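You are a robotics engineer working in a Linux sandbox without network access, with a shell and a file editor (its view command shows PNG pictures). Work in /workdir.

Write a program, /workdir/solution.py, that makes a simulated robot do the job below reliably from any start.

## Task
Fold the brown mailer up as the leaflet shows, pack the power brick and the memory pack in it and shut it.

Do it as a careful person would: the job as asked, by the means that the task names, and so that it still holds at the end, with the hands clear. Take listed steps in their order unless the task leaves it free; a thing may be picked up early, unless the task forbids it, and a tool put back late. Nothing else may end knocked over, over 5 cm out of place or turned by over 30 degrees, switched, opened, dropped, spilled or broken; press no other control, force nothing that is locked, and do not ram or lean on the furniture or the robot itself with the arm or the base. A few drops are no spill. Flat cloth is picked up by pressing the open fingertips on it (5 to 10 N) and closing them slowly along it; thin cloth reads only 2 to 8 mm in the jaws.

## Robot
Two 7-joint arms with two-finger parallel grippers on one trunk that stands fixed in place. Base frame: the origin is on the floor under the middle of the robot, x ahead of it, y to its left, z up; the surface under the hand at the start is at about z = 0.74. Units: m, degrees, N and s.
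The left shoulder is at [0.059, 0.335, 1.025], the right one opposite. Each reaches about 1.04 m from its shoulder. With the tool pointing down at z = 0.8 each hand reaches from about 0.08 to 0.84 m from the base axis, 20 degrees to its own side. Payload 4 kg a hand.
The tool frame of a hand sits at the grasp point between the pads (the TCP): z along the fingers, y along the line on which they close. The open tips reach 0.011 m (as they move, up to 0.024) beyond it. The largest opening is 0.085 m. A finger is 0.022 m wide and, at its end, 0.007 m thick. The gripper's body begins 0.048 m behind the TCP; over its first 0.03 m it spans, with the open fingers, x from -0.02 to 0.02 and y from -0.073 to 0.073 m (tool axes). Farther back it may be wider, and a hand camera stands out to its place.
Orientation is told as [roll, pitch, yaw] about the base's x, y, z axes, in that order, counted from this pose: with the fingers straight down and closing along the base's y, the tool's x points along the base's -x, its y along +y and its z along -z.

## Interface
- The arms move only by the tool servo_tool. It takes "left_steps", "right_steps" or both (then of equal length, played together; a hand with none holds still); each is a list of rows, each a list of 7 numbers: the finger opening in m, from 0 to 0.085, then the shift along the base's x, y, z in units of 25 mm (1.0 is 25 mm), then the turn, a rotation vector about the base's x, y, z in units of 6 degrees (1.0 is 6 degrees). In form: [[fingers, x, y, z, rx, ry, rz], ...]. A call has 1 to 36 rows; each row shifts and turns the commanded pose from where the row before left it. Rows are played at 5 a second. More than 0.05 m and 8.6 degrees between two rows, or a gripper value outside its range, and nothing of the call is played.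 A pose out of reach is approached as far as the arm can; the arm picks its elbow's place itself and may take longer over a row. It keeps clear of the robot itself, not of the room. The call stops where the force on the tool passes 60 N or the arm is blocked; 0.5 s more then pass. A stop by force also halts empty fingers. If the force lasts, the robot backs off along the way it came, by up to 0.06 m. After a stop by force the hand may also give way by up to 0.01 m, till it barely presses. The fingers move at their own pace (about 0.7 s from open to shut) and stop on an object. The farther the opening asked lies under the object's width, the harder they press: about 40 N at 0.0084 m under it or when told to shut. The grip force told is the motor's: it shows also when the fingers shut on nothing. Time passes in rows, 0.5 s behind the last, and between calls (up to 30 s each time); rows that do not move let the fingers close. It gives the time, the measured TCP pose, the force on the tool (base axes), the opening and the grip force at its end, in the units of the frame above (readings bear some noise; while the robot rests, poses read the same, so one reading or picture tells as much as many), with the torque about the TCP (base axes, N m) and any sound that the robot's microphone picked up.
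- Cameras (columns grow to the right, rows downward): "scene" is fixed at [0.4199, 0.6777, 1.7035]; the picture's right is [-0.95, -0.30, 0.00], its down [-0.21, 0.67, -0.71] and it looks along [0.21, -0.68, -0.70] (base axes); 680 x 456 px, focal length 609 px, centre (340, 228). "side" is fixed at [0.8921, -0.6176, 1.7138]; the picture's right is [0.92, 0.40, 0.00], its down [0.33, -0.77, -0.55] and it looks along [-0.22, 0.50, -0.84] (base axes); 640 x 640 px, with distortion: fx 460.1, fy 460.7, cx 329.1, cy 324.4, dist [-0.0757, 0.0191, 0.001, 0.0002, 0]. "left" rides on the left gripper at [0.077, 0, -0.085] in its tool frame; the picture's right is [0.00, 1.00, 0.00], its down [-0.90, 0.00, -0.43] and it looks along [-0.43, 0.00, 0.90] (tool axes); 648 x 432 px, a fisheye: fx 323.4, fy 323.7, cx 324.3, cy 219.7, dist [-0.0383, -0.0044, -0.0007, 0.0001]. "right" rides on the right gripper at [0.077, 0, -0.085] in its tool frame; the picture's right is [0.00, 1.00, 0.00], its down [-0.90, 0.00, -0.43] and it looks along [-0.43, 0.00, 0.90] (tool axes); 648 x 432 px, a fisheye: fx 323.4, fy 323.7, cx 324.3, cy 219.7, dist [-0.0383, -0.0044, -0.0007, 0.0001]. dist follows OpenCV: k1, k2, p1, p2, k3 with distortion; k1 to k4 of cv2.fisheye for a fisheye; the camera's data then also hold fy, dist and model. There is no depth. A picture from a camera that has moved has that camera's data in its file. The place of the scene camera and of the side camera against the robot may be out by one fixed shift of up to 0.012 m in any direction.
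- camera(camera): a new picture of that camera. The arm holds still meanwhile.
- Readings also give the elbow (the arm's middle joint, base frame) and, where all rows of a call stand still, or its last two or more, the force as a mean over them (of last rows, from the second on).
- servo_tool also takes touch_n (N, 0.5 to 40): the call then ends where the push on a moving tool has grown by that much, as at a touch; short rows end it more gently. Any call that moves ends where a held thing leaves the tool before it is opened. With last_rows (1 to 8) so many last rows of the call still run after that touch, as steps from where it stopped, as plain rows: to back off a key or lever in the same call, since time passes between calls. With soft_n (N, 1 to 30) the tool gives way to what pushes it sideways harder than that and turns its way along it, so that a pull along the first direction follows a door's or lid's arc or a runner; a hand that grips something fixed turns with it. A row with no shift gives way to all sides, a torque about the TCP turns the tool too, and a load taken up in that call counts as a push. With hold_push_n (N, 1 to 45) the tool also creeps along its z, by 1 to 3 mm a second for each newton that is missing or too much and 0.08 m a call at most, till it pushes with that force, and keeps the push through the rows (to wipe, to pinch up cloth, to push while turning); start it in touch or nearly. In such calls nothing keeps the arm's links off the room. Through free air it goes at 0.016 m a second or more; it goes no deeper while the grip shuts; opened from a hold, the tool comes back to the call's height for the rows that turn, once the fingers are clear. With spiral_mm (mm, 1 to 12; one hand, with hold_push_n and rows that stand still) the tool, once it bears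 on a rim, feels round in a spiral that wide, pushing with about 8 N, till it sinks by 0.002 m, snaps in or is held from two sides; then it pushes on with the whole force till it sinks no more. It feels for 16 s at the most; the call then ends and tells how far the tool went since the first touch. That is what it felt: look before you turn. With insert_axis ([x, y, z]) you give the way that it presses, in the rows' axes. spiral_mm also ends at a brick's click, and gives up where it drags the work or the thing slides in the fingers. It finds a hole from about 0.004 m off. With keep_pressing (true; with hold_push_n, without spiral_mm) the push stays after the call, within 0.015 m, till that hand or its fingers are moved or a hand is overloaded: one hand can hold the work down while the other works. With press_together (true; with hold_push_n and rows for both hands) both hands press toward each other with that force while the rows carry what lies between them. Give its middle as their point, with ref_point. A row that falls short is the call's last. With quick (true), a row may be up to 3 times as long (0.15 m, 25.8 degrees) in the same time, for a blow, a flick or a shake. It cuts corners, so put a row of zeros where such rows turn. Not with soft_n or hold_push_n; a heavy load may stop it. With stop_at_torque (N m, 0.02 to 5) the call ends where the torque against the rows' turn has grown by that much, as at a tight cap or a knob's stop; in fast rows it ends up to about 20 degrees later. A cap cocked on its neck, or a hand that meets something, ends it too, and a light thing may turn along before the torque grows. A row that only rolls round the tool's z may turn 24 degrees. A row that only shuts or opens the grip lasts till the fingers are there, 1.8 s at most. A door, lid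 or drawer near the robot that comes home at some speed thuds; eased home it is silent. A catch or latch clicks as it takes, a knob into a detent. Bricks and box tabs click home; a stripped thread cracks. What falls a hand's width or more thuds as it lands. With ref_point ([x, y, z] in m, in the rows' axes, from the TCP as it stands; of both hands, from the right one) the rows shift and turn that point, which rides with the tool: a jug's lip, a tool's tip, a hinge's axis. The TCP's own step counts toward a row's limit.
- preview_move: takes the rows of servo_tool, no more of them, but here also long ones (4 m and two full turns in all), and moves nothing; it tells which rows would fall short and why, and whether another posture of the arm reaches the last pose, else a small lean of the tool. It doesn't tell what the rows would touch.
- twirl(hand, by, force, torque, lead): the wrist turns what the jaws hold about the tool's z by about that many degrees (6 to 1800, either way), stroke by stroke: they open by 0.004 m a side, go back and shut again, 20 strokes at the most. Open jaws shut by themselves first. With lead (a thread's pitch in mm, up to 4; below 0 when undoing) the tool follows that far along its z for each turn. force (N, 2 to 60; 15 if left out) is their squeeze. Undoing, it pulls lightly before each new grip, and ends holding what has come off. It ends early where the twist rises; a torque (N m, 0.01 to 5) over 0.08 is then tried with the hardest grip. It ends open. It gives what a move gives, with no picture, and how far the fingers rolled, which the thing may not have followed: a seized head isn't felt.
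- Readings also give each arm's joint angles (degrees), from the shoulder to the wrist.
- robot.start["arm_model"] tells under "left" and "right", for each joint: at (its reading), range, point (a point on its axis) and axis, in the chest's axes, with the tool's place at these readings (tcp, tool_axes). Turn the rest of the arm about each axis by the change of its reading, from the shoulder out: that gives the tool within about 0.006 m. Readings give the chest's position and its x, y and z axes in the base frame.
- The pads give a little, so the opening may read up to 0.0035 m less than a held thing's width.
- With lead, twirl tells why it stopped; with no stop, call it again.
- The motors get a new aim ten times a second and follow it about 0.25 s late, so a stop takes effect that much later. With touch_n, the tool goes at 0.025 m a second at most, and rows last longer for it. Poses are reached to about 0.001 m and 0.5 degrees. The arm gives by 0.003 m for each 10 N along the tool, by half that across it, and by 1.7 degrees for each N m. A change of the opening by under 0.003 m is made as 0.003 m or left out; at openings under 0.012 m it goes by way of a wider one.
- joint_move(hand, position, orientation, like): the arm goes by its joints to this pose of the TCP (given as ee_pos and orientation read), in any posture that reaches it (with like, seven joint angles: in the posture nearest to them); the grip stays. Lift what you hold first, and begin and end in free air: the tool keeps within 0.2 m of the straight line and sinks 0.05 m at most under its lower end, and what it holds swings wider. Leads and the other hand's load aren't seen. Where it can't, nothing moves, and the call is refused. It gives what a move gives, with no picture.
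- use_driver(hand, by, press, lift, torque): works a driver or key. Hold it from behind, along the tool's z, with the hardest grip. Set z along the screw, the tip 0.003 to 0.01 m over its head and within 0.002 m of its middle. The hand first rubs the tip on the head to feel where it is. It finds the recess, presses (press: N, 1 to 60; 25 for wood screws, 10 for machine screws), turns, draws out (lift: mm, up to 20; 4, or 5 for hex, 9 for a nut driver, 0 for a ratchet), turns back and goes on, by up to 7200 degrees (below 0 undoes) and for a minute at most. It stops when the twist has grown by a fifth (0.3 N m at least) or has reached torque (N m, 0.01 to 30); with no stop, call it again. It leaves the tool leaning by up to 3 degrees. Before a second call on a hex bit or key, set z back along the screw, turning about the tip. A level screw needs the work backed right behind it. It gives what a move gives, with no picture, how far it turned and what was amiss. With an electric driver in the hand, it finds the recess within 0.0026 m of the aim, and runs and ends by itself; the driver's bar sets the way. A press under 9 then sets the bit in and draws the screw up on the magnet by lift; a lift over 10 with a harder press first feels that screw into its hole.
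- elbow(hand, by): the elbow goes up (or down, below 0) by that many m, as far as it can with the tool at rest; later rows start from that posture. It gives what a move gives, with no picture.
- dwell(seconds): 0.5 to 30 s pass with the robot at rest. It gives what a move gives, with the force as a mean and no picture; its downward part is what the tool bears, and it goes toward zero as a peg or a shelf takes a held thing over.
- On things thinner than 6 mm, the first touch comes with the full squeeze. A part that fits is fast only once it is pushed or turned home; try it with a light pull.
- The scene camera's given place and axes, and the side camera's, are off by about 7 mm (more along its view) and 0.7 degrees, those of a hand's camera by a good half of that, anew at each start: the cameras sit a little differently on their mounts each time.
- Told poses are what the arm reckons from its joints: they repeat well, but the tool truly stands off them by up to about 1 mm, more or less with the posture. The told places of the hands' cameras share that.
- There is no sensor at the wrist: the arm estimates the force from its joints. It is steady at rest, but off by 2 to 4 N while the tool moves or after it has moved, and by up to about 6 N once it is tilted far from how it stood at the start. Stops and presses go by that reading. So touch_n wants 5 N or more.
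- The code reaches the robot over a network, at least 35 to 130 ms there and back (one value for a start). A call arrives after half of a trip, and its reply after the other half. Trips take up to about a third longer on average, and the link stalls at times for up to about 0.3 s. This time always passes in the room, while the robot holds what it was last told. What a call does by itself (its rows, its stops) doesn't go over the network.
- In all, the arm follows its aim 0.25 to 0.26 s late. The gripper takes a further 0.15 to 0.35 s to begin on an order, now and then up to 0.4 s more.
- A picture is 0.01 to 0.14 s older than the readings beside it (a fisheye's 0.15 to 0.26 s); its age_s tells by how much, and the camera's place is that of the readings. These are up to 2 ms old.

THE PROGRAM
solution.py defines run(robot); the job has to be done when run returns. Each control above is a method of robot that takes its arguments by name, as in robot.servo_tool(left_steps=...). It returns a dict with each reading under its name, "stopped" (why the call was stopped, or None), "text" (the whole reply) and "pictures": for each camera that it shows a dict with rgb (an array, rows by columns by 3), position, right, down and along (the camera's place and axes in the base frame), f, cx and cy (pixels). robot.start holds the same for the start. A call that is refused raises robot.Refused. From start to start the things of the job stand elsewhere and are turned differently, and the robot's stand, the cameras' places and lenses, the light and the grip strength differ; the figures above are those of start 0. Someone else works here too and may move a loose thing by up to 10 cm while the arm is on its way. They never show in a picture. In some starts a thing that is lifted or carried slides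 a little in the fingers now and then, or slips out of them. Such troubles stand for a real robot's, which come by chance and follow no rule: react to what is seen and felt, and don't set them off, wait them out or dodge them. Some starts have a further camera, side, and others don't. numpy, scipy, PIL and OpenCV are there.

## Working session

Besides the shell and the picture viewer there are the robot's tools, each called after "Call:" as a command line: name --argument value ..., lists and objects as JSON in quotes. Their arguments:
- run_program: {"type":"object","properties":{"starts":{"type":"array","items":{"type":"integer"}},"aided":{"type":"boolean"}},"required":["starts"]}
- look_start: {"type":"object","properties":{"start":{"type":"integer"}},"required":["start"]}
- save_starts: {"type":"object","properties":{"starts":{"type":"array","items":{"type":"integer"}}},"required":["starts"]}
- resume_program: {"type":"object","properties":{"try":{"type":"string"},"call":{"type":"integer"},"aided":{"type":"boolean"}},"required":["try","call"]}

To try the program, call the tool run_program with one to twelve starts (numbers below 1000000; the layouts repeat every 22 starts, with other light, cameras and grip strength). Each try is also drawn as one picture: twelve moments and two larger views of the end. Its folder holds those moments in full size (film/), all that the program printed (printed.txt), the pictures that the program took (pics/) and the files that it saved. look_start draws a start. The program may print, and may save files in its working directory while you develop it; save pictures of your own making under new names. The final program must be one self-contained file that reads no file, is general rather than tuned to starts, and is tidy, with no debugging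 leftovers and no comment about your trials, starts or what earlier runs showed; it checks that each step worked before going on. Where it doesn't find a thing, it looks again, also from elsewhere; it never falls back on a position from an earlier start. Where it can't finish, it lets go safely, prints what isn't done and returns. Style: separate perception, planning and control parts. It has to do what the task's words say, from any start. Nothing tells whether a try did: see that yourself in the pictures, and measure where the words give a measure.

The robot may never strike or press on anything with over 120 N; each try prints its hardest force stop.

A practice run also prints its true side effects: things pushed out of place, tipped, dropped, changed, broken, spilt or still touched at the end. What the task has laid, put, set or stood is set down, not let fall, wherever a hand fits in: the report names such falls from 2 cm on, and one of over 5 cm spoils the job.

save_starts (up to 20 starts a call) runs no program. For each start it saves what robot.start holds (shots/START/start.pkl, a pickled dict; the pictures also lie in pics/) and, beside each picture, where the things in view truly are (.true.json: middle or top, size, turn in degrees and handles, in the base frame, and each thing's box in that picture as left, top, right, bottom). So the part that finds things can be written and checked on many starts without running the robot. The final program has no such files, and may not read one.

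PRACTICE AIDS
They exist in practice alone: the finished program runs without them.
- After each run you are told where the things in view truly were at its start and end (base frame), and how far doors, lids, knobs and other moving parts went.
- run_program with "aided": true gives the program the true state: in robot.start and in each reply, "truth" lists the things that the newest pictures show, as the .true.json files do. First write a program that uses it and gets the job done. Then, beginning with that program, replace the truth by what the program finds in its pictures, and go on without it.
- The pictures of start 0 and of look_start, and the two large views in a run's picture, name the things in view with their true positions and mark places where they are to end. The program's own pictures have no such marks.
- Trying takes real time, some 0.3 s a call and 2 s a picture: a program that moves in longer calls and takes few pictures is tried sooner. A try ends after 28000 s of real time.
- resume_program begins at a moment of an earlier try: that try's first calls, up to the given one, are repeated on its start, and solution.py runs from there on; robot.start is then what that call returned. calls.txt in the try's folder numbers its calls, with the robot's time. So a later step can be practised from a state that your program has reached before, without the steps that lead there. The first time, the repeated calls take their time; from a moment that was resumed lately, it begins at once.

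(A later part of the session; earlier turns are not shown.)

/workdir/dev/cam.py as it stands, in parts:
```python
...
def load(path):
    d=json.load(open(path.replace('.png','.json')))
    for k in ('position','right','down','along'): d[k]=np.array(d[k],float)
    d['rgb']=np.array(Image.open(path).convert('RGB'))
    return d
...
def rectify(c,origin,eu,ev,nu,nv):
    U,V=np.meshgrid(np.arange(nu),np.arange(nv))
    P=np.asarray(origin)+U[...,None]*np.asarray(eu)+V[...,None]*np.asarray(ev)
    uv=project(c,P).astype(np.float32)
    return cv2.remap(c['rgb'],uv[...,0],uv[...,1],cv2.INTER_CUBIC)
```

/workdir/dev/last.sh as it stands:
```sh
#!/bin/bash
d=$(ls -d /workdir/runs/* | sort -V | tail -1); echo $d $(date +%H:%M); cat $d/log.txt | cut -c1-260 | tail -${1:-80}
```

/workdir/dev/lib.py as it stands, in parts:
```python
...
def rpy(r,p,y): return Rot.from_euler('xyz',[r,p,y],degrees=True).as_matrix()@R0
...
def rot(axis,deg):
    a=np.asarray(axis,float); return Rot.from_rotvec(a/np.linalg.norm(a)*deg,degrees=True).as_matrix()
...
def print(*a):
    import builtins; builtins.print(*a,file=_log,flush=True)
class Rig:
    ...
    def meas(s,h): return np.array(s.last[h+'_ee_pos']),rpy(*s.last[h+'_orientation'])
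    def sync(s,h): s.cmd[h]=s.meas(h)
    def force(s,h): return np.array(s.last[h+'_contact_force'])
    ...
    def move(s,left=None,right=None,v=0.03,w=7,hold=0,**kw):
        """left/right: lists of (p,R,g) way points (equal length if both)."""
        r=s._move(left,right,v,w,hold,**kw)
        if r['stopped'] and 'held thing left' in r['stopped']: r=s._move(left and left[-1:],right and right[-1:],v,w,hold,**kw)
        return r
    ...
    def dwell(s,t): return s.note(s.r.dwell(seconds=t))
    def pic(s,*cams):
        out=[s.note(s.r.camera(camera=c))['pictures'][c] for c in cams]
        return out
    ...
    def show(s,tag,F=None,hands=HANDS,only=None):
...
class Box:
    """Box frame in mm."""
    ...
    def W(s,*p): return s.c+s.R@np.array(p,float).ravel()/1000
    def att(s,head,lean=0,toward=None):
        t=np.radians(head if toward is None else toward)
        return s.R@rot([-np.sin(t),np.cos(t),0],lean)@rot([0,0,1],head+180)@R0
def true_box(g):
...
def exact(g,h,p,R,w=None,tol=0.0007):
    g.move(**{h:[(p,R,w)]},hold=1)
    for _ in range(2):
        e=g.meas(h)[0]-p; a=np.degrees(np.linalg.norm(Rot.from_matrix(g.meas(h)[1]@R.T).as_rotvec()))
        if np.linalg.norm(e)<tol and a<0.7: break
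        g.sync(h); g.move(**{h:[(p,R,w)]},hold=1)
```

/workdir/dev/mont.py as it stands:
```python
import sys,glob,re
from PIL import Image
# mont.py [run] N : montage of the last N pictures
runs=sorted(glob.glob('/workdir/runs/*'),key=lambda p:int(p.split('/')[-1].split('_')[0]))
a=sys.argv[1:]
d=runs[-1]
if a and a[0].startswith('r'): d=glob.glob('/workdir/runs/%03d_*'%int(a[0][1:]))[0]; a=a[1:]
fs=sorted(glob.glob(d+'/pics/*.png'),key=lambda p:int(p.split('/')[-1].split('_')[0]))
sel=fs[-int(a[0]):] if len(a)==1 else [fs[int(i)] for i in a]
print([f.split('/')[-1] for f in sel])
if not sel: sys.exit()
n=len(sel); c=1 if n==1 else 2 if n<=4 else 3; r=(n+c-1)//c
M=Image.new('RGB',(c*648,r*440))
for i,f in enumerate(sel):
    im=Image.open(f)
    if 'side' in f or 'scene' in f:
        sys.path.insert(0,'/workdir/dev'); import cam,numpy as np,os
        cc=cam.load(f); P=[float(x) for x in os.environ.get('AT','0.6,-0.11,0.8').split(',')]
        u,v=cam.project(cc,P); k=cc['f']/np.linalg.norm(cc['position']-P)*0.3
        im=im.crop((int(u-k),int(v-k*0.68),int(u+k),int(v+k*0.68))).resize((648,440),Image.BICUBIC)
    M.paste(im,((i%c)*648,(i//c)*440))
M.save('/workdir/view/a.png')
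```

```bash
cd /workdir; cat > solution.py <<'EOF'
import sys; sys.path.insert(0,'/workdir/dev')
from lib import *
from lib import print
T=0.0242
def tp(p,R,off=(0,0)): return p-R@np.array([off[0]/1000,off[1]/1000,T])
def run(robot):
    g=Rig(robot); F=true_box(g); W=F.W
    # pictures
    Rn=F.att(270,20,270)
    g.move(left=[(np.array([0.5,0.35,1.0]),F.att(180),0.0)],right=[(np.array([0.62,-0.2,1.0]),F.att(0),0.085)])
    g.pic('right')
    g.move(right=[(W(0,0,170),F.att(0),None)]); g.pic('right')
    g.move(right=[(W(100,-40,120),F.att(0),None)]); g.pic('right')
    g.move(right=[(W(160,100,120),F.att(0),None)]); g.pic('right')
    Rl=rot([0,1,0],-45)@rpy(0,0,20)
    try:
        g.move(right=[(np.array([0.80,-0.12,0.93]),rot([0,1,0],-60)@rpy(0,0,90),None)]); g.pic('right')
    except RuntimeError: pass
    g.move(right=[(W(190,90,120),F.att(0),0.0)])
    def cage(F,c,z): return dict(left=[(tp(F.W(-166-c,-68.4-c,z),F.att(180)),F.att(180),0.0)],right=[(tp(F.W(166+c,68.4+c,z),F.att(0)),F.att(0),0.0)])
    g.move(**cage(F,8,40)); g.move(**cage(F,8,6),hold=2); g.sync('left'); g.sync('right')
    g.move(**cage(F,8,0.3),v=0.005,hold=2); g.show('down',F)
    g.move(**cage(F,1,0.3),v=0.005,hold=2); g.show('in',F)
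    G=Box(0.568,0.0,-90)
    P=[cage(Box(*(F.c[:2]+(G.c[:2]-F.c[:2])*t),F.yaw+(G.yaw-F.yaw)*t),1,0.3) for t in np.linspace(0,1,5)[1:]]
    g.move(left=[p['left'][0] for p in P],right=[p['right'][0] for p in P],v=0.012,hold=2); g.show('moved',G)
    g.move(**cage(G,6,0.3),v=0.005); g.move(**cage(G,6,80)); g.pic('side')
    F=true_box(g); W=F.W; print(F.c,F.yaw)
    S=lambda t:g.show(t,F)
    RL=F.att(180,10,180); R=rot(F.R[:,0],25)@F.att(90)
    lead=lambda y,z: tp(W(45,y,z),R,(11,0))
    g.move(left=[(tp(W(-50,25,30),RL),RL,0.0)],right=[(lead(-150,80),R,0.0)])
    exact(g,'left',tp(W(-50,25,8),RL),RL)
    g.move(left=[(None,None,None)],hold=8,hold_push_n=25,keep_pressing=True); S('press')
    g.move(right=[(lead(-142,30),R,0.0)]); exact(g,'right',lead(-140,-14),R)
    g.move(right=[(lead(-124,-14),R,None)],hold=2); S('under')
    def at(t,r=55):
        t=np.radians(t); return (lead(-61.4-r*np.cos(t)-1.4*np.sin(t),1.4+r*np.sin(t)-1.4*np.cos(t)),None,None)
    def ramp(t):
        t=np.radians(t); return (lead(-61.4-68*np.cos(t)+5,68*np.sin(t)-11),None,None)
    P=lambda t: ramp(t) if t<50 else at(t)
    cur=0
    for top,back in ((20,0),(45,5),(70,25),(90,40),(110,60),(125,75),(140,90)):
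        g.move(right=[P(t) for t in np.arange(cur+5,top+1,5)],v=0.01,hold=2); S(f'to {top}')
        if top in(90,125): g.pic('side')
        g.move(right=[P(t) for t in np.arange(top-5,back-1,-5)],v=0.01,hold=2); S(f'back {back}'); cur=back
EOF
```

```text
(no output)
```

Call:
run_program --starts '[0]' --aided true

```text
start 0: the program ran to its end; ended at 83 s after 43 calls; force stops 0; side effects: mailer is still touched; picture: runs/016_start0/film.png
truly, at the start (base frame, m): brown mailer middle [0.594, -0.115, 0.741], turned -87.0 degrees; power brick middle [0.768, 0.203, 0.752], turned 158.0 degrees; brown mailer inside top [0.598, -0.114, 0.743], turned -87.0 degrees; memory pack middle [0.815, -0.488, 0.749], turned 138.0 degrees; brown mailer right inner wall middle [0.604, -0.326, 0.741], turned to 0.0 degrees (shut 90.0, open 0.0); brown mailer right wall top middle [0.602, -0.289, 0.741], turned to 0.0 degrees (shut 90.0, open 0.0); brown mailer right front ear middle [0.506, -0.246, 0.741], turned to -0.0 degrees (shut 90.0, open 0.0); brown mailer right outer wall middle [0.6, -0.252, 0.741], turned to 0.0 degrees (shut 90.0, open 0.0); brown mailer right back ear middle [0.694, -0.238, 0.741], turned to 0.0 degrees (shut 90.0, open 0.0); brown mailer front wall middle [0.499, -0.119, 0.741], turned to 0.0 degrees (shut 90.0, open 0.0); brown mailer right lid wing middle [0.789, -0.223, 0.741], turned to 0.0 degrees (shut 90.0, open 0.0)
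truly, at the end (base frame, m): brown mailer middle [0.574, -0.005, 0.741], turned -87.0 degrees; power brick middle [0.768, 0.203, 0.752], turned 158.0 degrees; brown mailer inside top [0.578, -0.005, 0.743], turned -87.0 degrees; memory pack middle [0.815, -0.488, 0.749], turned 138.0 degrees; brown mailer front wall middle [0.479, -0.011, 0.742], turned to 0.8 degrees (shut 90.0, open 0.0); brown mailer back wall middle [0.669, 0.0, 0.741], turned to 0.0 degrees (shut 90.0, open 0.0); brown mailer left outer wall middle [0.566, 0.132, 0.742], turned to 0.0 degrees (shut 90.0, open 0.0); brown mailer left back ear middle [0.66, 0.127, 0.742], turned to 0.0 degrees (shut 90.0, open 0.0); brown mailer right front ear middle [0.487, -0.138, 0.742], turned to 0.2 degrees (shut 90.0, open 0.0); brown mailer left wall top middle [0.564, 0.169, 0.742], turned to 0.7 degrees (shut 90.0, open 0.0); brown mailer left front ear middle [0.472, 0.117, 0.742], turned to 0.3 degrees (shut 90.0, open 0.0); brown mailer right outer wall middle [0.581, -0.143, 0.742], turned to 0.1 degrees (shut 90.0, open 0.0); brown mailer left inner wall middle [0.562, 0.206, 0.742], turned to -0.0 degrees (shut 90.0, open 0.0); brown mailer lid middle [0.763, 0.005, 0.742], turned to -0.0 degrees (shut 90.0, open 0.0); brown mailer right wall top middle [0.584, -0.18, 0.742], turned to 0.3 degrees (shut 90.0, open 0.0); brown mailer left lid wing middle [0.757, 0.123, 0.742], turned to 0.0 degrees (shut 90.0, open 0.0)
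truly, parts that move: brown mailer right inner wall turns from 90 (shut) to 0 (open) degrees: 0 at the start, 0 to 0 on the way, 0 at the end; brown mailer right wall top turns from 90 (shut) to 0 (open) degrees: 0 at the start, 0 to 0.4 on the way, 0.3 at the end; brown mailer right front ear turns from 90 (shut) to 0 (open) degrees: -0 at the start, -0 to 0.2 on the way, 0.2 at the end; brown mailer right outer wall turns from 90 (shut) to 0 (open) degrees: 0 at the start, 0 to 0.1 on the way, 0.1 at the end; brown mailer right back ear turns from 90 (shut) to 0 (open) degrees: 0 at the start, 0 to 0.2 on the way, 0.2 at the end; brown mailer front wall turns from 90 (shut) to 0 (open) degrees: 0 at the start, 0 to 10.7 on the way, 0.8 at the end; brown mailer right lid wing turns from 90 (shut) to 0 (open) degrees: 0 at the start, 0 to 0.1 on the way, 0.1 at the end; brown mailer back wall turns from 90 (shut) to 0 (open) degrees: -0 at the start, -0 to -0 on the way, 0 at the end
```

```bash
cd /workdir; dev/last.sh; python3 dev/mont.py 4 5 6 7 8 9
```

```text
/workdir/runs/016_start0 00:47
[14] 20s down: L(-174.3,-76.1,24.9) f(1,-1,0) g0 R(174.1,76.0,24.5) f(-1,0,2) g0 M(0,0,1;-87,0) 
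[15] 21s in: L(-169.1,-69.8,24.1) f(-2,-2,-1) g0 R(169.7,69.9,24.2) f(2,0,1) g0 M(1,1,2;-88,0) 
[16] 24s moved: L(-167.4,-69.2,26.5) f(4,2,4) g0 R(167.6,69.2,26.5) f(3,1,6) g0 M(1,-0,1;-89,0) 
[ 0.56840526 -0.00190182  0.74      ] -88.5
[23] 35s press: L(-52.1,26.7,27.8) f(-6,-6,24) g0 R(45.4,-172.1,97.5) f(1,1,1) g0 M(1,1,1;-88,0) 
[27] 40s under: L(-52.0,26.8,27.9) f(-6,-6,24) g0 R(45.2,-144.5,2.5) f(-2,-0,1) g0 M(1,2,1;-88,0) 
[28] 42s to 20: L(-50.9,28.3,27.8) f(-5,-5,24) g0 R(46.2,-142.2,27.6) f(0,-3,-2) g0 M(3,5,1;-87,0) FW=11
[29] 44s back 0: L(-50.8,28.4,27.8) f(-5,-5,24) g0 R(44.9,-144.3,5.6) f(-1,-0,1) g0 M(3,5,1;-87,0) 
[30] 47s to 45: L(-50.7,28.6,27.8) f(-5,-5,24) g0 R(45.1,-124.5,54.4) f(-0,-0,-1) g0 M(3,5,1;-87,0) 
[31] 50s back 5: L(-50.6,28.6,27.8) f(-5,-5,24) g0 R(45.0,-144.2,11.6) f(-1,-1,2) g0 M(3,5,1;-87,0) 
[32] 54s to 70: L(-50.6,28.7,27.8) f(-4,-4,24) g0 R(44.6,-101.8,69.9) f(0,-2,1) g0 M(3,5,1;-87,0) 
[33] 56s back 25: L(-50.5,28.7,27.8) f(-4,-4,24) g0 R(45.4,-137.5,34.7) f(-1,-1,1) g0 M(3,5,1;-87,0) 
[34] 60s to 90: L(-50.5,28.7,27.8) f(-4,-3,24) g0 R(44.7,-83.2,73.2) f(-2,-2,2) g0 M(3,5,1;-87,0) 
[36] 63s back 40: L(-50.4,28.8,27.8) f(-4,-3,24) g0 R(45.4,-128.2,49.5) f(-1,1,2) g0 M(3,5,1;-87,0) 
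[37] 67s to 110: L(-50.4,28.8,27.8) f(-4,-3,24) g0 R(45.2,-63.7,70.6) f(-1,-0,2) g0 M(3,6,1;-87,0) 
[38] 70s back 60: L(-50.6,29.0,27.8) f(-4,-3,23) g0 R(44.8,-110.3,65.4) f(-2,2,3) g0 M(3,6,1;-87,0) 
[39] 74s to 125: L(-50.6,29.0,27.8) f(-4,-3,24) g0 R(45.3,-50.4,64.6) f(-0,-3,1) g0 M(3,6,1;-87,0) 
[41] 77s back 75: L(-50.6,29.1,27.8) f(-4,-3,23) g0 R(45.4,-96.8,71.4) f(-1,1,0) g0 M(3,6,1;-87,0) 
[42] 80s to 140: L(-50.5,29.1,27.8) f(-4,-3,23) g0 R(45.1,-40.1,54.8) f(0,-2,2) g0 M(3,6,1;-87,0) 
[43] 83s back 90: L(-50.5,29.1,27.8) f(-4,-3,23) g0 R(44.9,-82.9,73.9) f(-1,-0,3) g0 M(3,6,1;-87,0) 
['002_right.png', '005_right.png', '007_right.png', '009_right.png', '012_right.png', '023_side.png']
```

View /workdir/view/a.png

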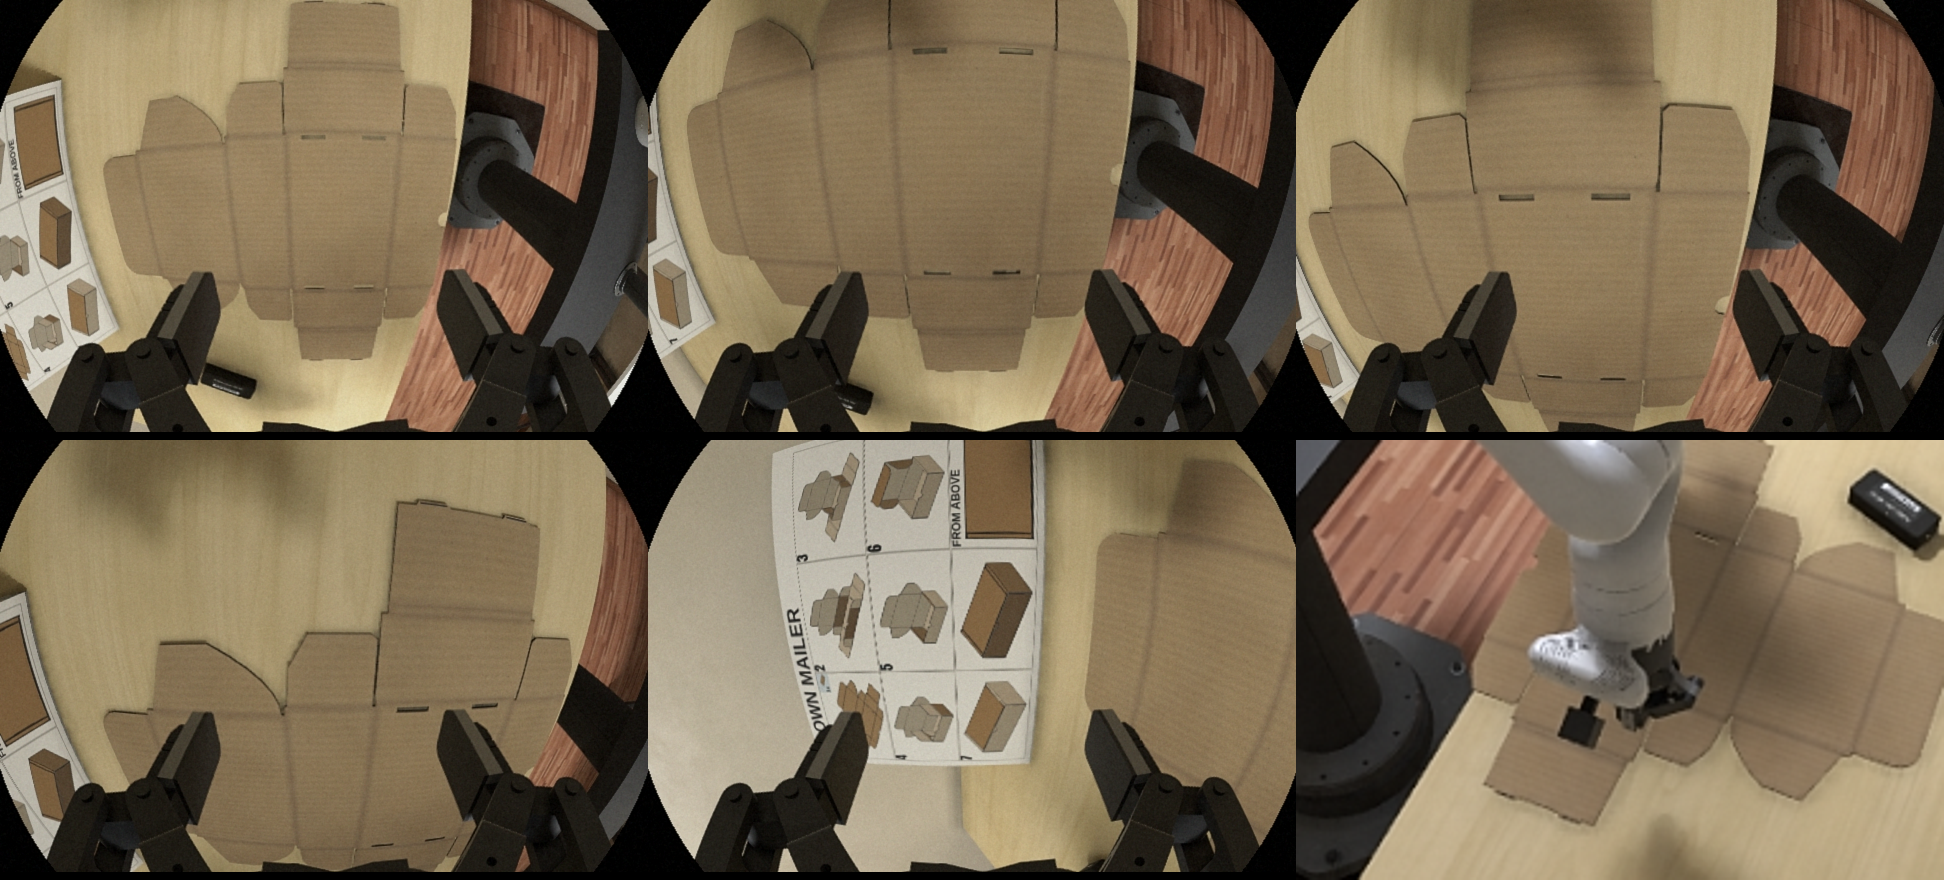

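```bash
cd /workdir; cat > /tmp/r.py <<'EOF'
import sys; sys.path.insert(0,'/workdir/dev')
from cam import *; from lib import Box
F=Box(0.5945,-0.115,-87.4)
c=load('runs/016_start0/pics/009_right.png')
k=4
im=rectify(c,F.W(40,270,3),F.R[:,0]/1000/k,-F.R[:,1]/1000/k,230*k,330*k)
c=load('runs/016_start0/pics/005_right.png')
im2=rectify(c,F.W(-60,325,3),F.R[:,0]/1000/2.8,-F.R[:,1]/1000/2.8,240*3,330*k)
for x in range(40,270,10):
    cv2.line(im,((x-40)*k,0),((x-40)*k,8 if x%50 else 1400),(0,0,255),1)
for y in range(-60,270,10):
    cv2.line(im,(0,(270-y)*k),(8 if y%50 else 1400,(270-y)*k),(0,0,255),1)
Image.fromarray(np.hstack([im,im2])).save('view/a.png')
im=Image.open('runs/016_start0/pics/012_right.png').crop((120,180,260,330)).rotate(-90,expand=True).resize((900,840),Image.BICUBIC); im.save('view/b.png')
EOF
python3 /tmp/r.py
```

```text
(no output)
```

View /workdir/view/a.png

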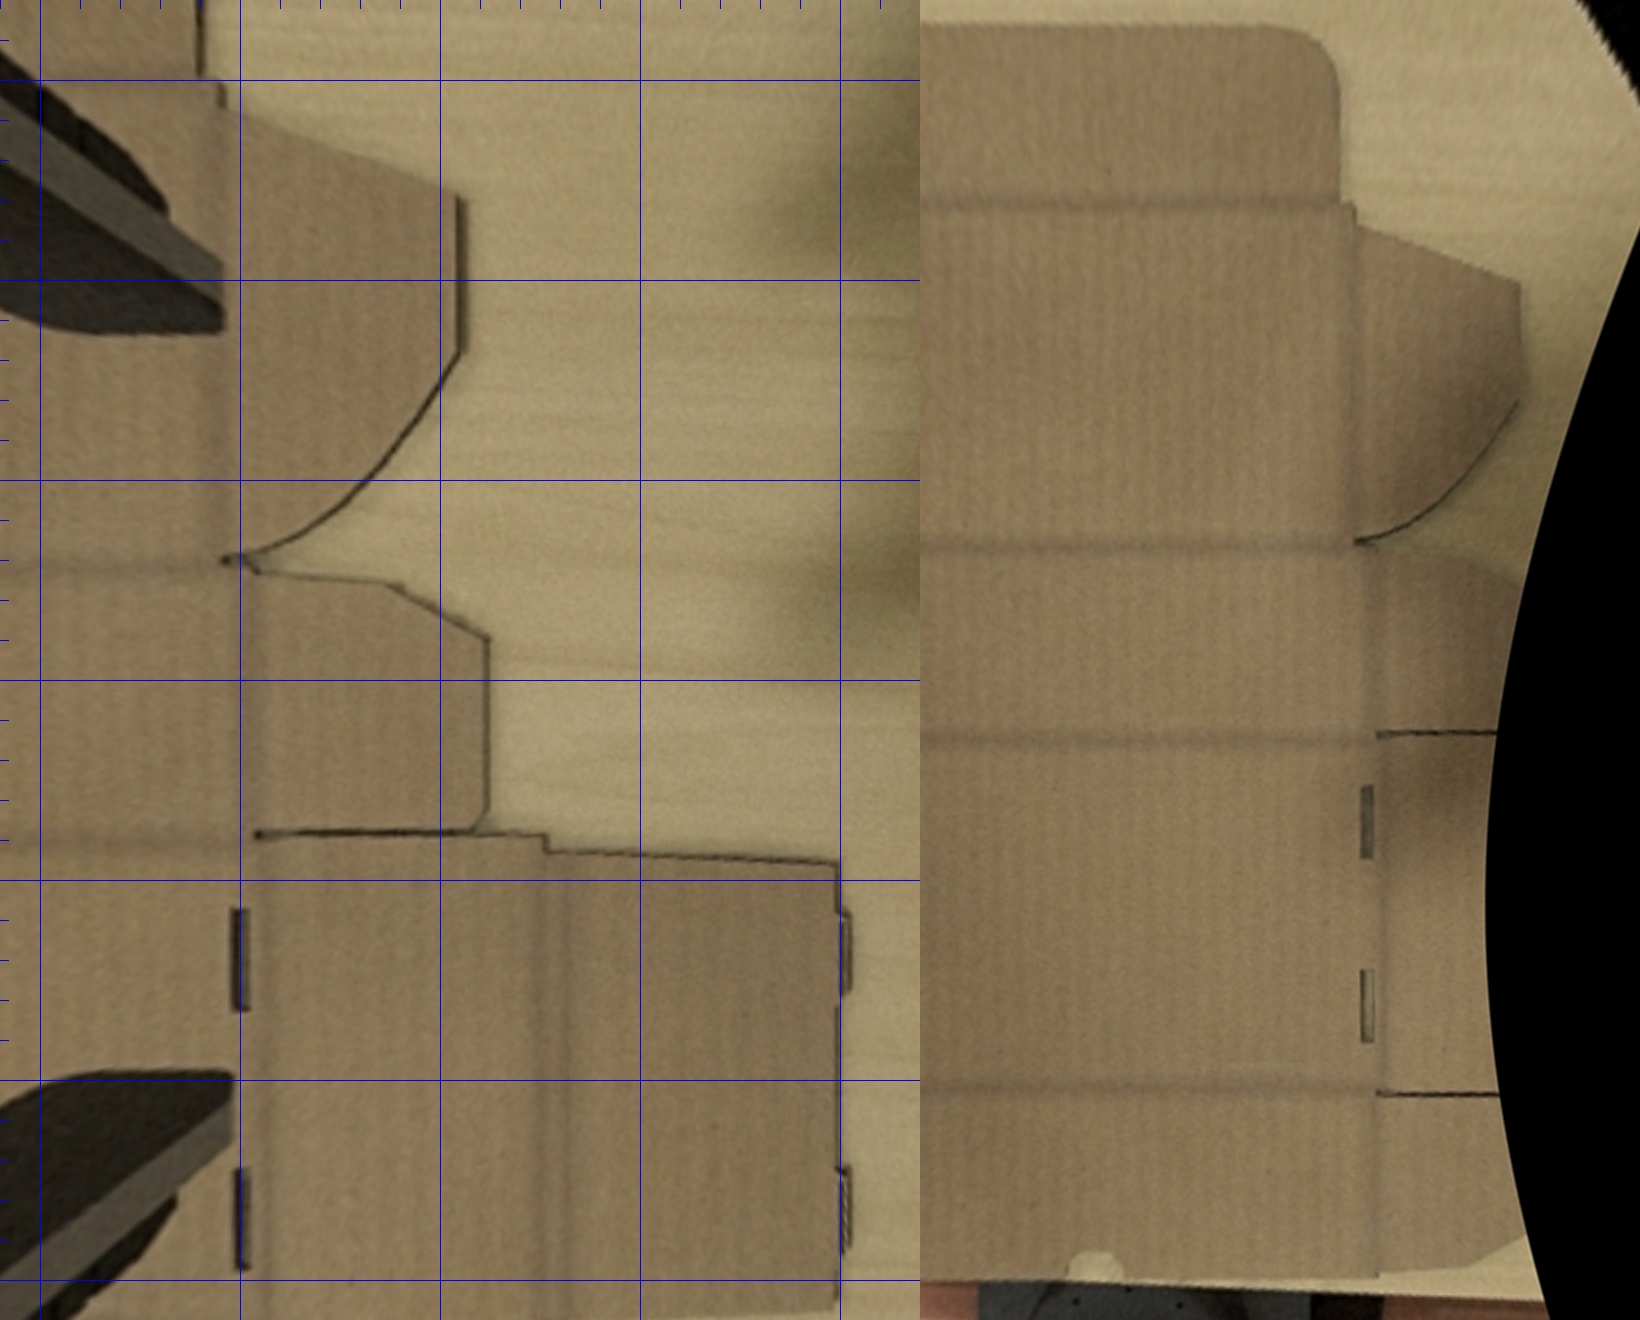

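View /workdir/view/b.png

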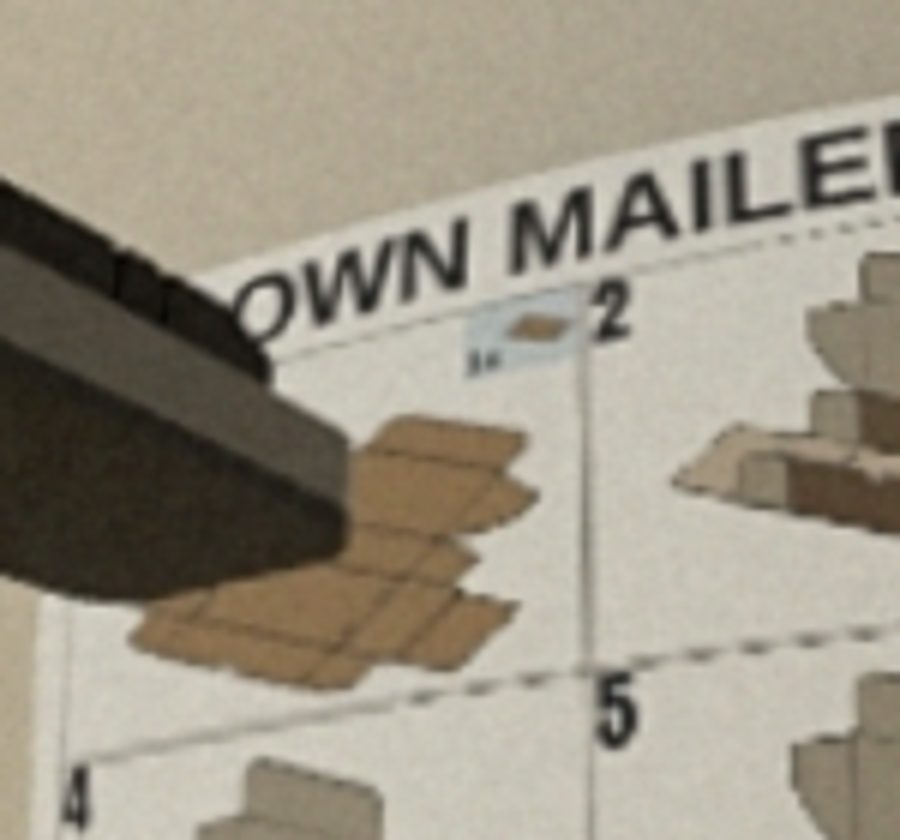

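```bash
cd /workdir; cat >> dev/lib.py <<'EOF'
T=0.0242
def tp(p,R,off=(0,0)): return p-R@np.array([off[0]/1000,off[1]/1000,T])
def low(R,hx=11,hy=7): return abs(R[2,0])*hx+abs(R[2,1])*hy
def press(g,h,F,xy,R,fz=25,z0=3,want=(0,0),verbose=True):
    """closed tip on the card, sideways force nulled"""
    p=tp(F.W(xy[0],xy[1],z0+low(R)),R)
    exact(g,h,p+[0,0,0.004],R,0.0); f0=g.force(h)
    p=p-[0,0,0.006]; g.move(**{h:[(p,R,None)]},v=0.004,hold=2)
    for i in range(3):
        f=g.force(h)-f0
        d=np.r_[(f[:2]-F.R[:2,:2]@np.array(want))/2.0,-(fz-f[2])/1.8]/1000
        if verbose: print('  press',np.round(F.R.T@f,1),np.round(F.R.T@(g.cmd[h][0]-g.meas(h)[0])*1000,1))
        p=p+d; g.move(**{h:[(p,R,None)]},v=0.004,hold=2)
    f=g.force(h)-f0
    if verbose: print('  press',np.round(F.R.T@f,1),np.round(F.R.T@(g.cmd[h][0]-g.meas(h)[0])*1000,1))
EOF
cat > solution.py <<'EOF'
import sys; sys.path.insert(0,'/workdir/dev')
from lib import *
from lib import print
def run(robot):
    g=Rig(robot); F=true_box(g); W=F.W
    def cage(F,c,z): return dict(left=[(tp(F.W(-169.2-c,-70-c,z),F.att(180)),F.att(180),0.0)],right=[(tp(F.W(169.2+c,70+c,z),F.att(0)),F.att(0),0.0)])
    g.move(**cage(F,8,120));g.move(**cage(F,8,6),hold=2); g.sync('left'); g.sync('right')
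    g.move(**cage(F,8,0.6),v=0.005,hold=2); g.show('down',F)
    g.move(**cage(F,0.7,0.6),v=0.005,hold=2); g.show('in',F)
    G=Box(0.558,0.0,-90)
    P=[cage(Box(*(F.c[:2]+(G.c[:2]-F.c[:2])*t),F.yaw+(G.yaw-F.yaw)*t),0.7,0.6) for t in np.linspace(0,1,5)[1:]]
    g.move(left=[p['left'][0] for p in P],right=[p['right'][0] for p in P],v=0.012,hold=2); g.show('moved',G)
    g.move(**cage(G,6,0.6),v=0.005); g.move(**cage(G,6,80)); g.pic('side')
    F=true_box(g); W=F.W; print(F.c,F.yaw)
    S=lambda t:g.show(t,F)
    RL=F.att(180); R=rot(F.R[:,0],45)@F.att(90)
    lead=lambda y,z: tp(W(25,y,z),R,(11,0))
    g.move(left=[(tp(W(-20,25,30),RL),RL,0.0)],right=[(lead(-140,60),R,0.0)])
    press(g,'left',F,(-20,25),RL); S('press')
    g.move(right=[(lead(-138,20),R,0.0)]); exact(g,'right',lead(-136,-24),R)
    g.move(right=[(lead(-111,-22),R,None)],v=0.01,hold=2); S('under')
    def P(t,r=50):
        t=np.radians(t); a=min(1,max(0,(t-1.0)/1.2))
        y,z=-61.4-r*np.cos(t)-1.4*np.sin(t),1.4+r*np.sin(t)-1.4*np.cos(t)
        return (lead(y,z),None,None)
    cur=-25
    for top,back in ((5,-20),(40,-10),(70,20),(90,40),(110,55),(125,70),(140,80)):
        g.move(right=[P(t) for t in np.arange(cur+5,top+1,5)],v=0.01,hold=2); S(f'to {top}')
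        if top in(90,125): g.pic('side')
        g.move(right=[P(t) for t in np.arange(top-5,back-1,-5)],v=0.01,hold=2); S(f'back {back}'); cur=back
EOF
```

```text
(no output)
```

Call:
run_program --starts '[0]' --aided true

```text
start 0: the program ran to its end; ended at 78 s after 33 calls; force stops 0; side effects: mailer is still touched; mailer front is still touched; picture: runs/017_start0/film.png
truly, at the start (base frame, m): brown mailer middle [0.594, -0.115, 0.741], turned -87.0 degrees; power brick middle [0.768, 0.203, 0.752], turned 158.0 degrees; brown mailer inside top [0.598, -0.114, 0.743], turned -87.0 degrees; memory pack middle [0.815, -0.488, 0.749], turned 138.0 degrees; brown mailer right inner wall middle [0.604, -0.326, 0.741], turned to 0.0 degrees (shut 90.0, open 0.0); brown mailer right wall top middle [0.602, -0.289, 0.741], turned to 0.0 degrees (shut 90.0, open 0.0); brown mailer right front ear middle [0.506, -0.246, 0.741], turned to -0.0 degrees (shut 90.0, open 0.0); brown mailer right outer wall middle [0.6, -0.252, 0.741], turned to 0.0 degrees (shut 90.0, open 0.0); brown mailer right back ear middle [0.694, -0.238, 0.741], turned to 0.0 degrees (shut 90.0, open 0.0); brown mailer front wall middle [0.499, -0.119, 0.741], turned to 0.0 degrees (shut 90.0, open 0.0); brown mailer right lid wing middle [0.789, -0.223, 0.741], turned to 0.0 degrees (shut 90.0, open 0.0)
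truly, at the end (base frame, m): brown mailer middle [0.565, 0.0, 0.741], turned -91.0 degrees; power brick middle [0.768, 0.203, 0.752], turned 158.0 degrees; brown mailer inside top [0.569, 0.0, 0.743], turned -91.0 degrees; memory pack middle [0.815, -0.488, 0.749], turned 138.0 degrees; brown mailer front wall middle [0.497, 0.001, 0.775], turned to 80.1 degrees (shut 90.0, open 0.0); brown mailer back wall middle [0.66, -0.002, 0.741], turned to 0.0 degrees (shut 90.0, open 0.0); brown mailer right front ear middle [0.494, -0.126, 0.774], turned to -1.3 degrees (shut 90.0, open 0.0); brown mailer left outer wall middle [0.567, 0.138, 0.741], turned to 0.0 degrees (shut 90.0, open 0.0); brown mailer left back ear middle [0.661, 0.126, 0.742], turned to 0.1 degrees (shut 90.0, open 0.0); brown mailer left front ear middle [0.5, 0.129, 0.774], turned to -1.3 degrees (shut 90.0, open 0.0); brown mailer left wall top middle [0.568, 0.175, 0.742], turned to 0.0 degrees (shut 90.0, open 0.0); brown mailer right outer wall middle [0.562, -0.137, 0.741], turned to 0.0 degrees (shut 90.0, open 0.0); brown mailer right back ear middle [0.656, -0.129, 0.742], turned to 0.0 degrees (shut 90.0, open 0.0); brown mailer lid middle [0.754, -0.004, 0.742], turned to -0.0 degrees (shut 90.0, open 0.0); brown mailer right wall top middle [0.561, -0.175, 0.742], turned to 0.3 degrees (shut 90.0, open 0.0); brown mailer left lid wing middle [0.757, 0.113, 0.742], turned to 0.0 degrees (shut 90.0, open 0.0)
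truly, parts that move: brown mailer right inner wall turns from 90 (shut) to 0 (open) degrees: 0 at the start, 0 to 0 on the way, 0 at the end; brown mailer right wall top turns from 90 (shut) to 0 (open) degrees: 0 at the start, 0 to 0.3 on the way, 0.3 at the end; brown mailer right front ear turns from 90 (shut) to 0 (open) degrees: -0 at the start, -2.3 to -0 on the way, -1.3 at the end; brown mailer right outer wall turns from 90 (shut) to 0 (open) degrees: 0 at the start, 0 to 0 on the way, 0 at the end; brown mailer right back ear turns from 90 (shut) to 0 (open) degrees: 0 at the start, 0 to 0.1 on the way, 0 at the end; brown mailer front wall turns from 90 (shut) to 0 (open) degrees: 0 at the start, 0 to 135.7 on the way, 80.1 at the end; brown mailer right lid wing turns from 90 (shut) to 0 (open) degrees: 0 at the start, 0 to 0 on the way, 0 at the end; brown mailer left front ear turns from 90 (shut) to 0 (open) degrees: -0 at the start, -2.4 to 0.2 on the way, -1.3 at the end
```

```bash
cd /workdir; dev/last.sh; AT=0.55,0,0.8 python3 dev/mont.py 2
```

```text
/workdir/runs/017_start0 00:51
[3] 8s down: L(-177.4,-78.4,25.3) f(2,-1,1) g0 R(177.2,78.4,24.6) f(-1,-1,1) g0 M(0,0,1;-87,0) 
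[4] 10s in: L(-169.9,-70.7,24.9) f(2,-1,0) g0 R(170.0,71.5,24.4) f(0,-0,1) g0 M(0,0,1;-87,0) 
[5] 13s moved: L(-170.8,-71.7,25.2) f(1,1,0) g0 R(169.5,71.3,25.1) f(1,-0,0) g0 M(0,6,2;-91,0) 
[5.638e-01 4.000e-04 7.400e-01] -91.18276418466985
  press [-1.7 -2.2  9.8] [ 0.7 -0.2 -5.5]
  press [-3.1 -6.  21.7] [ -0.1  -1.3 -13.7]
  press [-1.1 -0.7 20.6] [ -1.5  -4.1 -15.6]
  press [-1.  -1.8 24.6] [ -2.1  -4.4 -17.9]
[14] 28s press: L(-20.8,25.0,26.4) f(-0,-1,25) g0 R(24.8,-164.5,69.0) f(-2,1,2) g0 M(0,0,1;-91,0) 
[17] 32s under: L(-20.8,25.0,26.4) f(-0,-1,25) g0 R(25.9,-134.7,-12.5) f(-1,-4,1) g0 M(0,0,1;-91,0) 
[18] 34s to 5: L(-20.8,25.0,26.4) f(-0,-1,25) g0 R(25.7,-136.0,12.9) f(0,-3,-5) g0 M(0,0,1;-91,0) FW=16
[19] 36s back -20: L(-20.8,25.0,26.4) f(-0,-1,25) g0 R(25.4,-132.4,-7.5) f(-1,-2,3) g0 M(0,0,1;-91,0) FW=4
[20] 39s to 40: L(-20.8,25.1,26.4) f(-0,-1,25) g0 R(25.6,-124.9,41.8) f(-1,-2,-4) g0 M(0,0,1;-91,0) FW=42
[21] 42s back -10: L(-20.8,25.1,26.4) f(-0,-1,25) g0 R(25.4,-135.3,0.8) f(-1,0,3) g0 M(0,0,1;-91,0) FW=18
[22] 46s to 70: L(-20.8,25.1,26.4) f(-0,-1,25) g0 R(25.3,-105.6,56.9) f(0,-5,-2) g0 M(0,0,1;-91,0) FW=68
[23] 50s back 20: L(-20.8,25.1,26.4) f(-0,-1,25) g0 R(25.5,-133.5,26.9) f(-2,-2,2) g0 M(0,0,1;-91,0) FW=32
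[24] 53s to 90: L(-20.8,25.2,26.4) f(0,-1,25) g0 R(25.4,-89.2,60.6) f(-2,-7,1) g0 M(0,0,1;-91,0) FW=88
[26] 56s back 40: L(-20.7,25.2,26.4) f(0,-1,25) g0 R(25.1,-125.2,41.7) f(-1,-0,1) g0 M(0,0,1;-91,0) FW=43
[27] 60s to 110: L(-20.7,25.2,26.4) f(0,-1,25) g0 R(25.5,-70.9,58.7) f(-1,-5,2) g0 M(0,0,1;-91,0) FW=108
[28] 63s back 55: L(-20.7,25.3,26.4) f(0,-1,25) g0 R(25.4,-115.8,51.1) f(-1,1,3) g0 M(0,0,1;-91,0) FW=55
[29] 67s to 125: L(-20.7,25.3,26.4) f(0,-1,25) g0 R(25.1,-59.3,53.5) f(-1,-6,2) g0 M(0,0,1;-91,0) FW=123
[31] 71s back 70: L(-20.7,25.3,26.4) f(0,-1,25) g0 R(25.2,-104.7,56.8) f(-2,-2,1) g0 M(0,0,1;-91,0) FW=69
[32] 74s to 140: L(-20.7,25.3,26.4) f(0,-0,25) g0 R(25.7,-50.3,46.7) f(-0,-8,6) g0 M(0,1,1;-91,0) FW=136 LFE=-2 RFE=-2
[33] 78s back 80: L(-20.7,25.4,26.4) f(0,-1,25) g0 R(25.3,-95.6,59.8) f(-1,-1,1) g0 M(0,1,1;-91,0) FW=80
['033_side.png', '040_side.png']
```

```bash
cd /workdir; tail -3 runs/017_start0/calls.txt; cat > solution.py <<'EOF'
import sys; sys.path.insert(0,'/workdir/dev')
from lib import *
from lib import print
def run(robot):
    g=Rig(robot); F=Box(0.5642,0.0003,-91.1); W=F.W
    S=lambda t:g.show(t,F,['right'])
    R=rot(F.R[:,0],45)@F.att(90)
    lead=lambda y,z: tp(W(25,y,z),R,(11,0))
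    def P(t,r=50):
        t=np.radians(t)
        y,z=-61.4-r*np.cos(t)-1.4*np.sin(t),1.4+r*np.sin(t)-1.4*np.cos(t)
        return (lead(y,z),R,None)
    def go(a,b): g.move(right=[P(t) for t in np.linspace(a,b,int(abs(b-a)/7)+2)[1:]],v=0.01,hold=2)
    go(80,45); S('free'); g.dwell(10); S('10s')
    go(45,125); S('125'); go(125,50); S('free')
    go(50,125); S('125'); g.dwell(30); S('30s'); go(125,50); S('free')
    go(50,140); S('140'); go(140,50); S('free')
    go(50,140); S('140'); go(140,50); S('free')
    go(50,152); S('152'); go(152,60); S('free')
EOF
```

```text
31 70.7 s servo_tool
32 74.5 s servo_tool
33 77.9 s servo_tool
```

Call:
resume_program --try "017_start0" --call 41 --aided true

```text
refused: call: 1 to 33 in that try
```

```bash
cd /workdir; dev/last.sh
```

```text
/workdir/runs/017_start0 00:51
[3] 8s down: L(-177.4,-78.4,25.3) f(2,-1,1) g0 R(177.2,78.4,24.6) f(-1,-1,1) g0 M(0,0,1;-87,0) 
[4] 10s in: L(-169.9,-70.7,24.9) f(2,-1,0) g0 R(170.0,71.5,24.4) f(0,-0,1) g0 M(0,0,1;-87,0) 
[5] 13s moved: L(-170.8,-71.7,25.2) f(1,1,0) g0 R(169.5,71.3,25.1) f(1,-0,0) g0 M(0,6,2;-91,0) 
[5.638e-01 4.000e-04 7.400e-01] -91.18276418466985
  press [-1.7 -2.2  9.8] [ 0.7 -0.2 -5.5]
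  press [-3.1 -6.  21.7] [ -0.1  -1.3 -13.7]
  press [-1.1 -0.7 20.6] [ -1.5  -4.1 -15.6]
  press [-1.  -1.8 24.6] [ -2.1  -4.4 -17.9]
[14] 28s press: L(-20.8,25.0,26.4) f(-0,-1,25) g0 R(24.8,-164.5,69.0) f(-2,1,2) g0 M(0,0,1;-91,0) 
[17] 32s under: L(-20.8,25.0,26.4) f(-0,-1,25) g0 R(25.9,-134.7,-12.5) f(-1,-4,1) g0 M(0,0,1;-91,0) 
[18] 34s to 5: L(-20.8,25.0,26.4) f(-0,-1,25) g0 R(25.7,-136.0,12.9) f(0,-3,-5) g0 M(0,0,1;-91,0) FW=16
[19] 36s back -20: L(-20.8,25.0,26.4) f(-0,-1,25) g0 R(25.4,-132.4,-7.5) f(-1,-2,3) g0 M(0,0,1;-91,0) FW=4
[20] 39s to 40: L(-20.8,25.1,26.4) f(-0,-1,25) g0 R(25.6,-124.9,41.8) f(-1,-2,-4) g0 M(0,0,1;-91,0) FW=42
[21] 42s back -10: L(-20.8,25.1,26.4) f(-0,-1,25) g0 R(25.4,-135.3,0.8) f(-1,0,3) g0 M(0,0,1;-91,0) FW=18
[22] 46s to 70: L(-20.8,25.1,26.4) f(-0,-1,25) g0 R(25.3,-105.6,56.9) f(0,-5,-2) g0 M(0,0,1;-91,0) FW=68
[23] 50s back 20: L(-20.8,25.1,26.4) f(-0,-1,25) g0 R(25.5,-133.5,26.9) f(-2,-2,2) g0 M(0,0,1;-91,0) FW=32
[24] 53s to 90: L(-20.8,25.2,26.4) f(0,-1,25) g0 R(25.4,-89.2,60.6) f(-2,-7,1) g0 M(0,0,1;-91,0) FW=88
[26] 56s back 40: L(-20.7,25.2,26.4) f(0,-1,25) g0 R(25.1,-125.2,41.7) f(-1,-0,1) g0 M(0,0,1;-91,0) FW=43
[27] 60s to 110: L(-20.7,25.2,26.4) f(0,-1,25) g0 R(25.5,-70.9,58.7) f(-1,-5,2) g0 M(0,0,1;-91,0) FW=108
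[28] 63s back 55: L(-20.7,25.3,26.4) f(0,-1,25) g0 R(25.4,-115.8,51.1) f(-1,1,3) g0 M(0,0,1;-91,0) FW=55
[29] 67s to 125: L(-20.7,25.3,26.4) f(0,-1,25) g0 R(25.1,-59.3,53.5) f(-1,-6,2) g0 M(0,0,1;-91,0) FW=123
[31] 71s back 70: L(-20.7,25.3,26.4) f(0,-1,25) g0 R(25.2,-104.7,56.8) f(-2,-2,1) g0 M(0,0,1;-91,0) FW=69
[32] 74s to 140: L(-20.7,25.3,26.4) f(0,-0,25) g0 R(25.7,-50.3,46.7) f(-0,-8,6) g0 M(0,1,1;-91,0) FW=136 LFE=-2 RFE=-2
[33] 78s back 80: L(-20.7,25.4,26.4) f(0,-1,25) g0 R(25.3,-95.6,59.8) f(-1,-1,1) g0 M(0,1,1;-91,0) FW=80
```

Call:
resume_program --try "017_start0" --call 33 --aided true

```text
start 0: the program ran to its end; ended at 157 s after 13 calls; force stops 0; side effects: mailer is still touched; picture: runs/018_start0/film.png
truly, at the start (base frame, m): brown mailer middle [0.594, -0.115, 0.741], turned -87.0 degrees; power brick middle [0.768, 0.203, 0.752], turned 158.0 degrees; brown mailer inside top [0.598, -0.114, 0.743], turned -87.0 degrees; memory pack middle [0.815, -0.488, 0.749], turned 138.0 degrees; brown mailer right inner wall middle [0.604, -0.326, 0.741], turned to 0.0 degrees (shut 90.0, open 0.0); brown mailer right wall top middle [0.602, -0.289, 0.741], turned to 0.0 degrees (shut 90.0, open 0.0); brown mailer right front ear middle [0.506, -0.246, 0.741], turned to -0.0 degrees (shut 90.0, open 0.0); brown mailer right outer wall middle [0.6, -0.252, 0.741], turned to 0.0 degrees (shut 90.0, open 0.0); brown mailer right back ear middle [0.694, -0.238, 0.741], turned to 0.0 degrees (shut 90.0, open 0.0); brown mailer front wall middle [0.499, -0.119, 0.741], turned to 0.0 degrees (shut 90.0, open 0.0); brown mailer right lid wing middle [0.789, -0.223, 0.741], turned to 0.0 degrees (shut 90.0, open 0.0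)
truly, at the end (base frame, m): brown mailer middle [0.565, 0.0, 0.741], turned -91.0 degrees; power brick middle [0.768, 0.203, 0.752], turned 158.0 degrees; brown mailer inside top [0.569, 0.0, 0.743], turned -91.0 degrees; memory pack middle [0.815, -0.488, 0.749], turned 138.0 degrees; brown mailer front wall middle [0.498, 0.001, 0.775], turned to 80.4 degrees (shut 90.0, open 0.0); brown mailer back wall middle [0.661, -0.002, 0.741], turned to 0.0 degrees (shut 90.0, open 0.0); brown mailer right front ear middle [0.493, -0.126, 0.773], turned to -5.1 degrees (shut 90.0, open 0.0); brown mailer left outer wall middle [0.568, 0.137, 0.742], turned to 0.0 degrees (shut 90.0, open 0.0); brown mailer left back ear middle [0.662, 0.125, 0.742], turned to 0.1 degrees (shut 90.0, open 0.0); brown mailer left front ear middle [0.498, 0.129, 0.773], turned to -5.1 degrees (shut 90.0, open 0.0); brown mailer left wall top middle [0.568, 0.175, 0.742], turned to -0.0 degrees (shut 90.0, open 0.0); brown mailer right outer wall middle [0.562, -0.138, 0.742], turned to 0.0 degrees (shut 90.0, open 0.0); brown mailer right back ear middle [0.656, -0.129, 0.742], turned to 0.0 degrees (shut 90.0, open 0.0); brown mailer lid middle [0.754, -0.004, 0.742], turned to -0.0 degrees (shut 90.0, open 0.0); brown mailer left lid wing middle [0.757, 0.113, 0.742], turned to 0.0 degrees (shut 90.0, open 0.0); brown mailer left inner wall middle [0.569, 0.212, 0.742], turned to -0.0 degrees (shut 90.0, open 0.0)
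truly, parts that move: brown mailer right inner wall turns from 90 (shut) to 0 (open) degrees: 0 at the start, 0 to 0 on the way, 0 at the end; brown mailer right wall top turns from 90 (shut) to 0 (open) degrees: 0 at the start, 0 to 0.3 on the way, 0.2 at the end; brown mailer right front ear turns from 90 (shut) to 0 (open) degrees: -0 at the start, -17.1 to -0 on the way, -5.1 at the end; brown mailer right outer wall turns from 90 (shut) to 0 (open) degrees: 0 at the start, 0 to 0 on the way, 0 at the end; brown mailer right back ear turns from 90 (shut) to 0 (open) degrees: 0 at the start, 0 to 0.1 on the way, 0 at the end; brown mailer front wall turns from 90 (shut) to 0 (open) degrees: 0 at the start, 0 to 143.2 on the way, 80.4 at the end; brown mailer right lid wing turns from 90 (shut) to 0 (open) degrees: 0 at the start, 0 to 0 on the way, 0 at the end; brown mailer left front ear turns from 90 (shut) to 0 (open) degrees: -0 at the start, -17.1 to 0.2 on the way, -5.1 at the end
```

```bash
cd /workdir; dev/last.sh
```

```text
/workdir/runs/018_start0 00:55
[1] 80s free: R(24.7,-122.9,45.2) f(-1,-0,2) g0 M(0,1,1;-91,0) FW=72
[2] 91s 10s: R(24.7,-122.8,45.4) f(-1,-0,2) g0 M(0,1,1;-91,0) FW=72
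[3] 94s 125: R(24.9,-59.6,53.4) f(-1,-4,3) g0 M(0,1,1;-91,0) FW=123
[4] 97s free: R(24.8,-120.2,48.2) f(-3,-1,1) g0 M(0,1,1;-91,0) FW=72
[5] 100s 125: R(25.1,-59.7,53.3) f(-1,-3,3) g0 M(0,1,1;-91,0) FW=123
[6] 131s 30s: R(25.1,-59.8,53.2) f(-1,-3,2) g0 M(0,1,1;-91,0) FW=123
[7] 134s free: R(25.4,-119.8,48.0) f(-2,-1,2) g0 M(0,1,1;-91,0) FW=72
[8] 138s 140: R(25.0,-50.8,46.8) f(-2,-6,6) g0 M(0,1,1;-91,0) FW=136 LFE=-2 RFE=-2
[9] 142s free: R(25.3,-119.6,48.4) f(-0,1,2) g0 M(0,1,1;-91,0) FW=75
[10] 145s 140: R(24.8,-50.8,46.4) f(0,-6,9) g0 M(0,1,1;-91,0) FW=136 LFE=-2 RFE=-2
[11] 149s free: R(25.4,-119.6,48.3) f(-2,-1,1) g0 M(0,1,1;-91,0) FW=77
[12] 153s 152: R(25.1,-48.1,43.5) f(5,-13,19) g0 M(0,1,1;-91,0) FW=143 LFE=-17 RFE=-17
[13] 157s free: R(25.6,-112.2,53.6) f(-0,-0,3) g0 M(0,1,1;-91,0) FW=80 LFE=-5 RFE=-5
```

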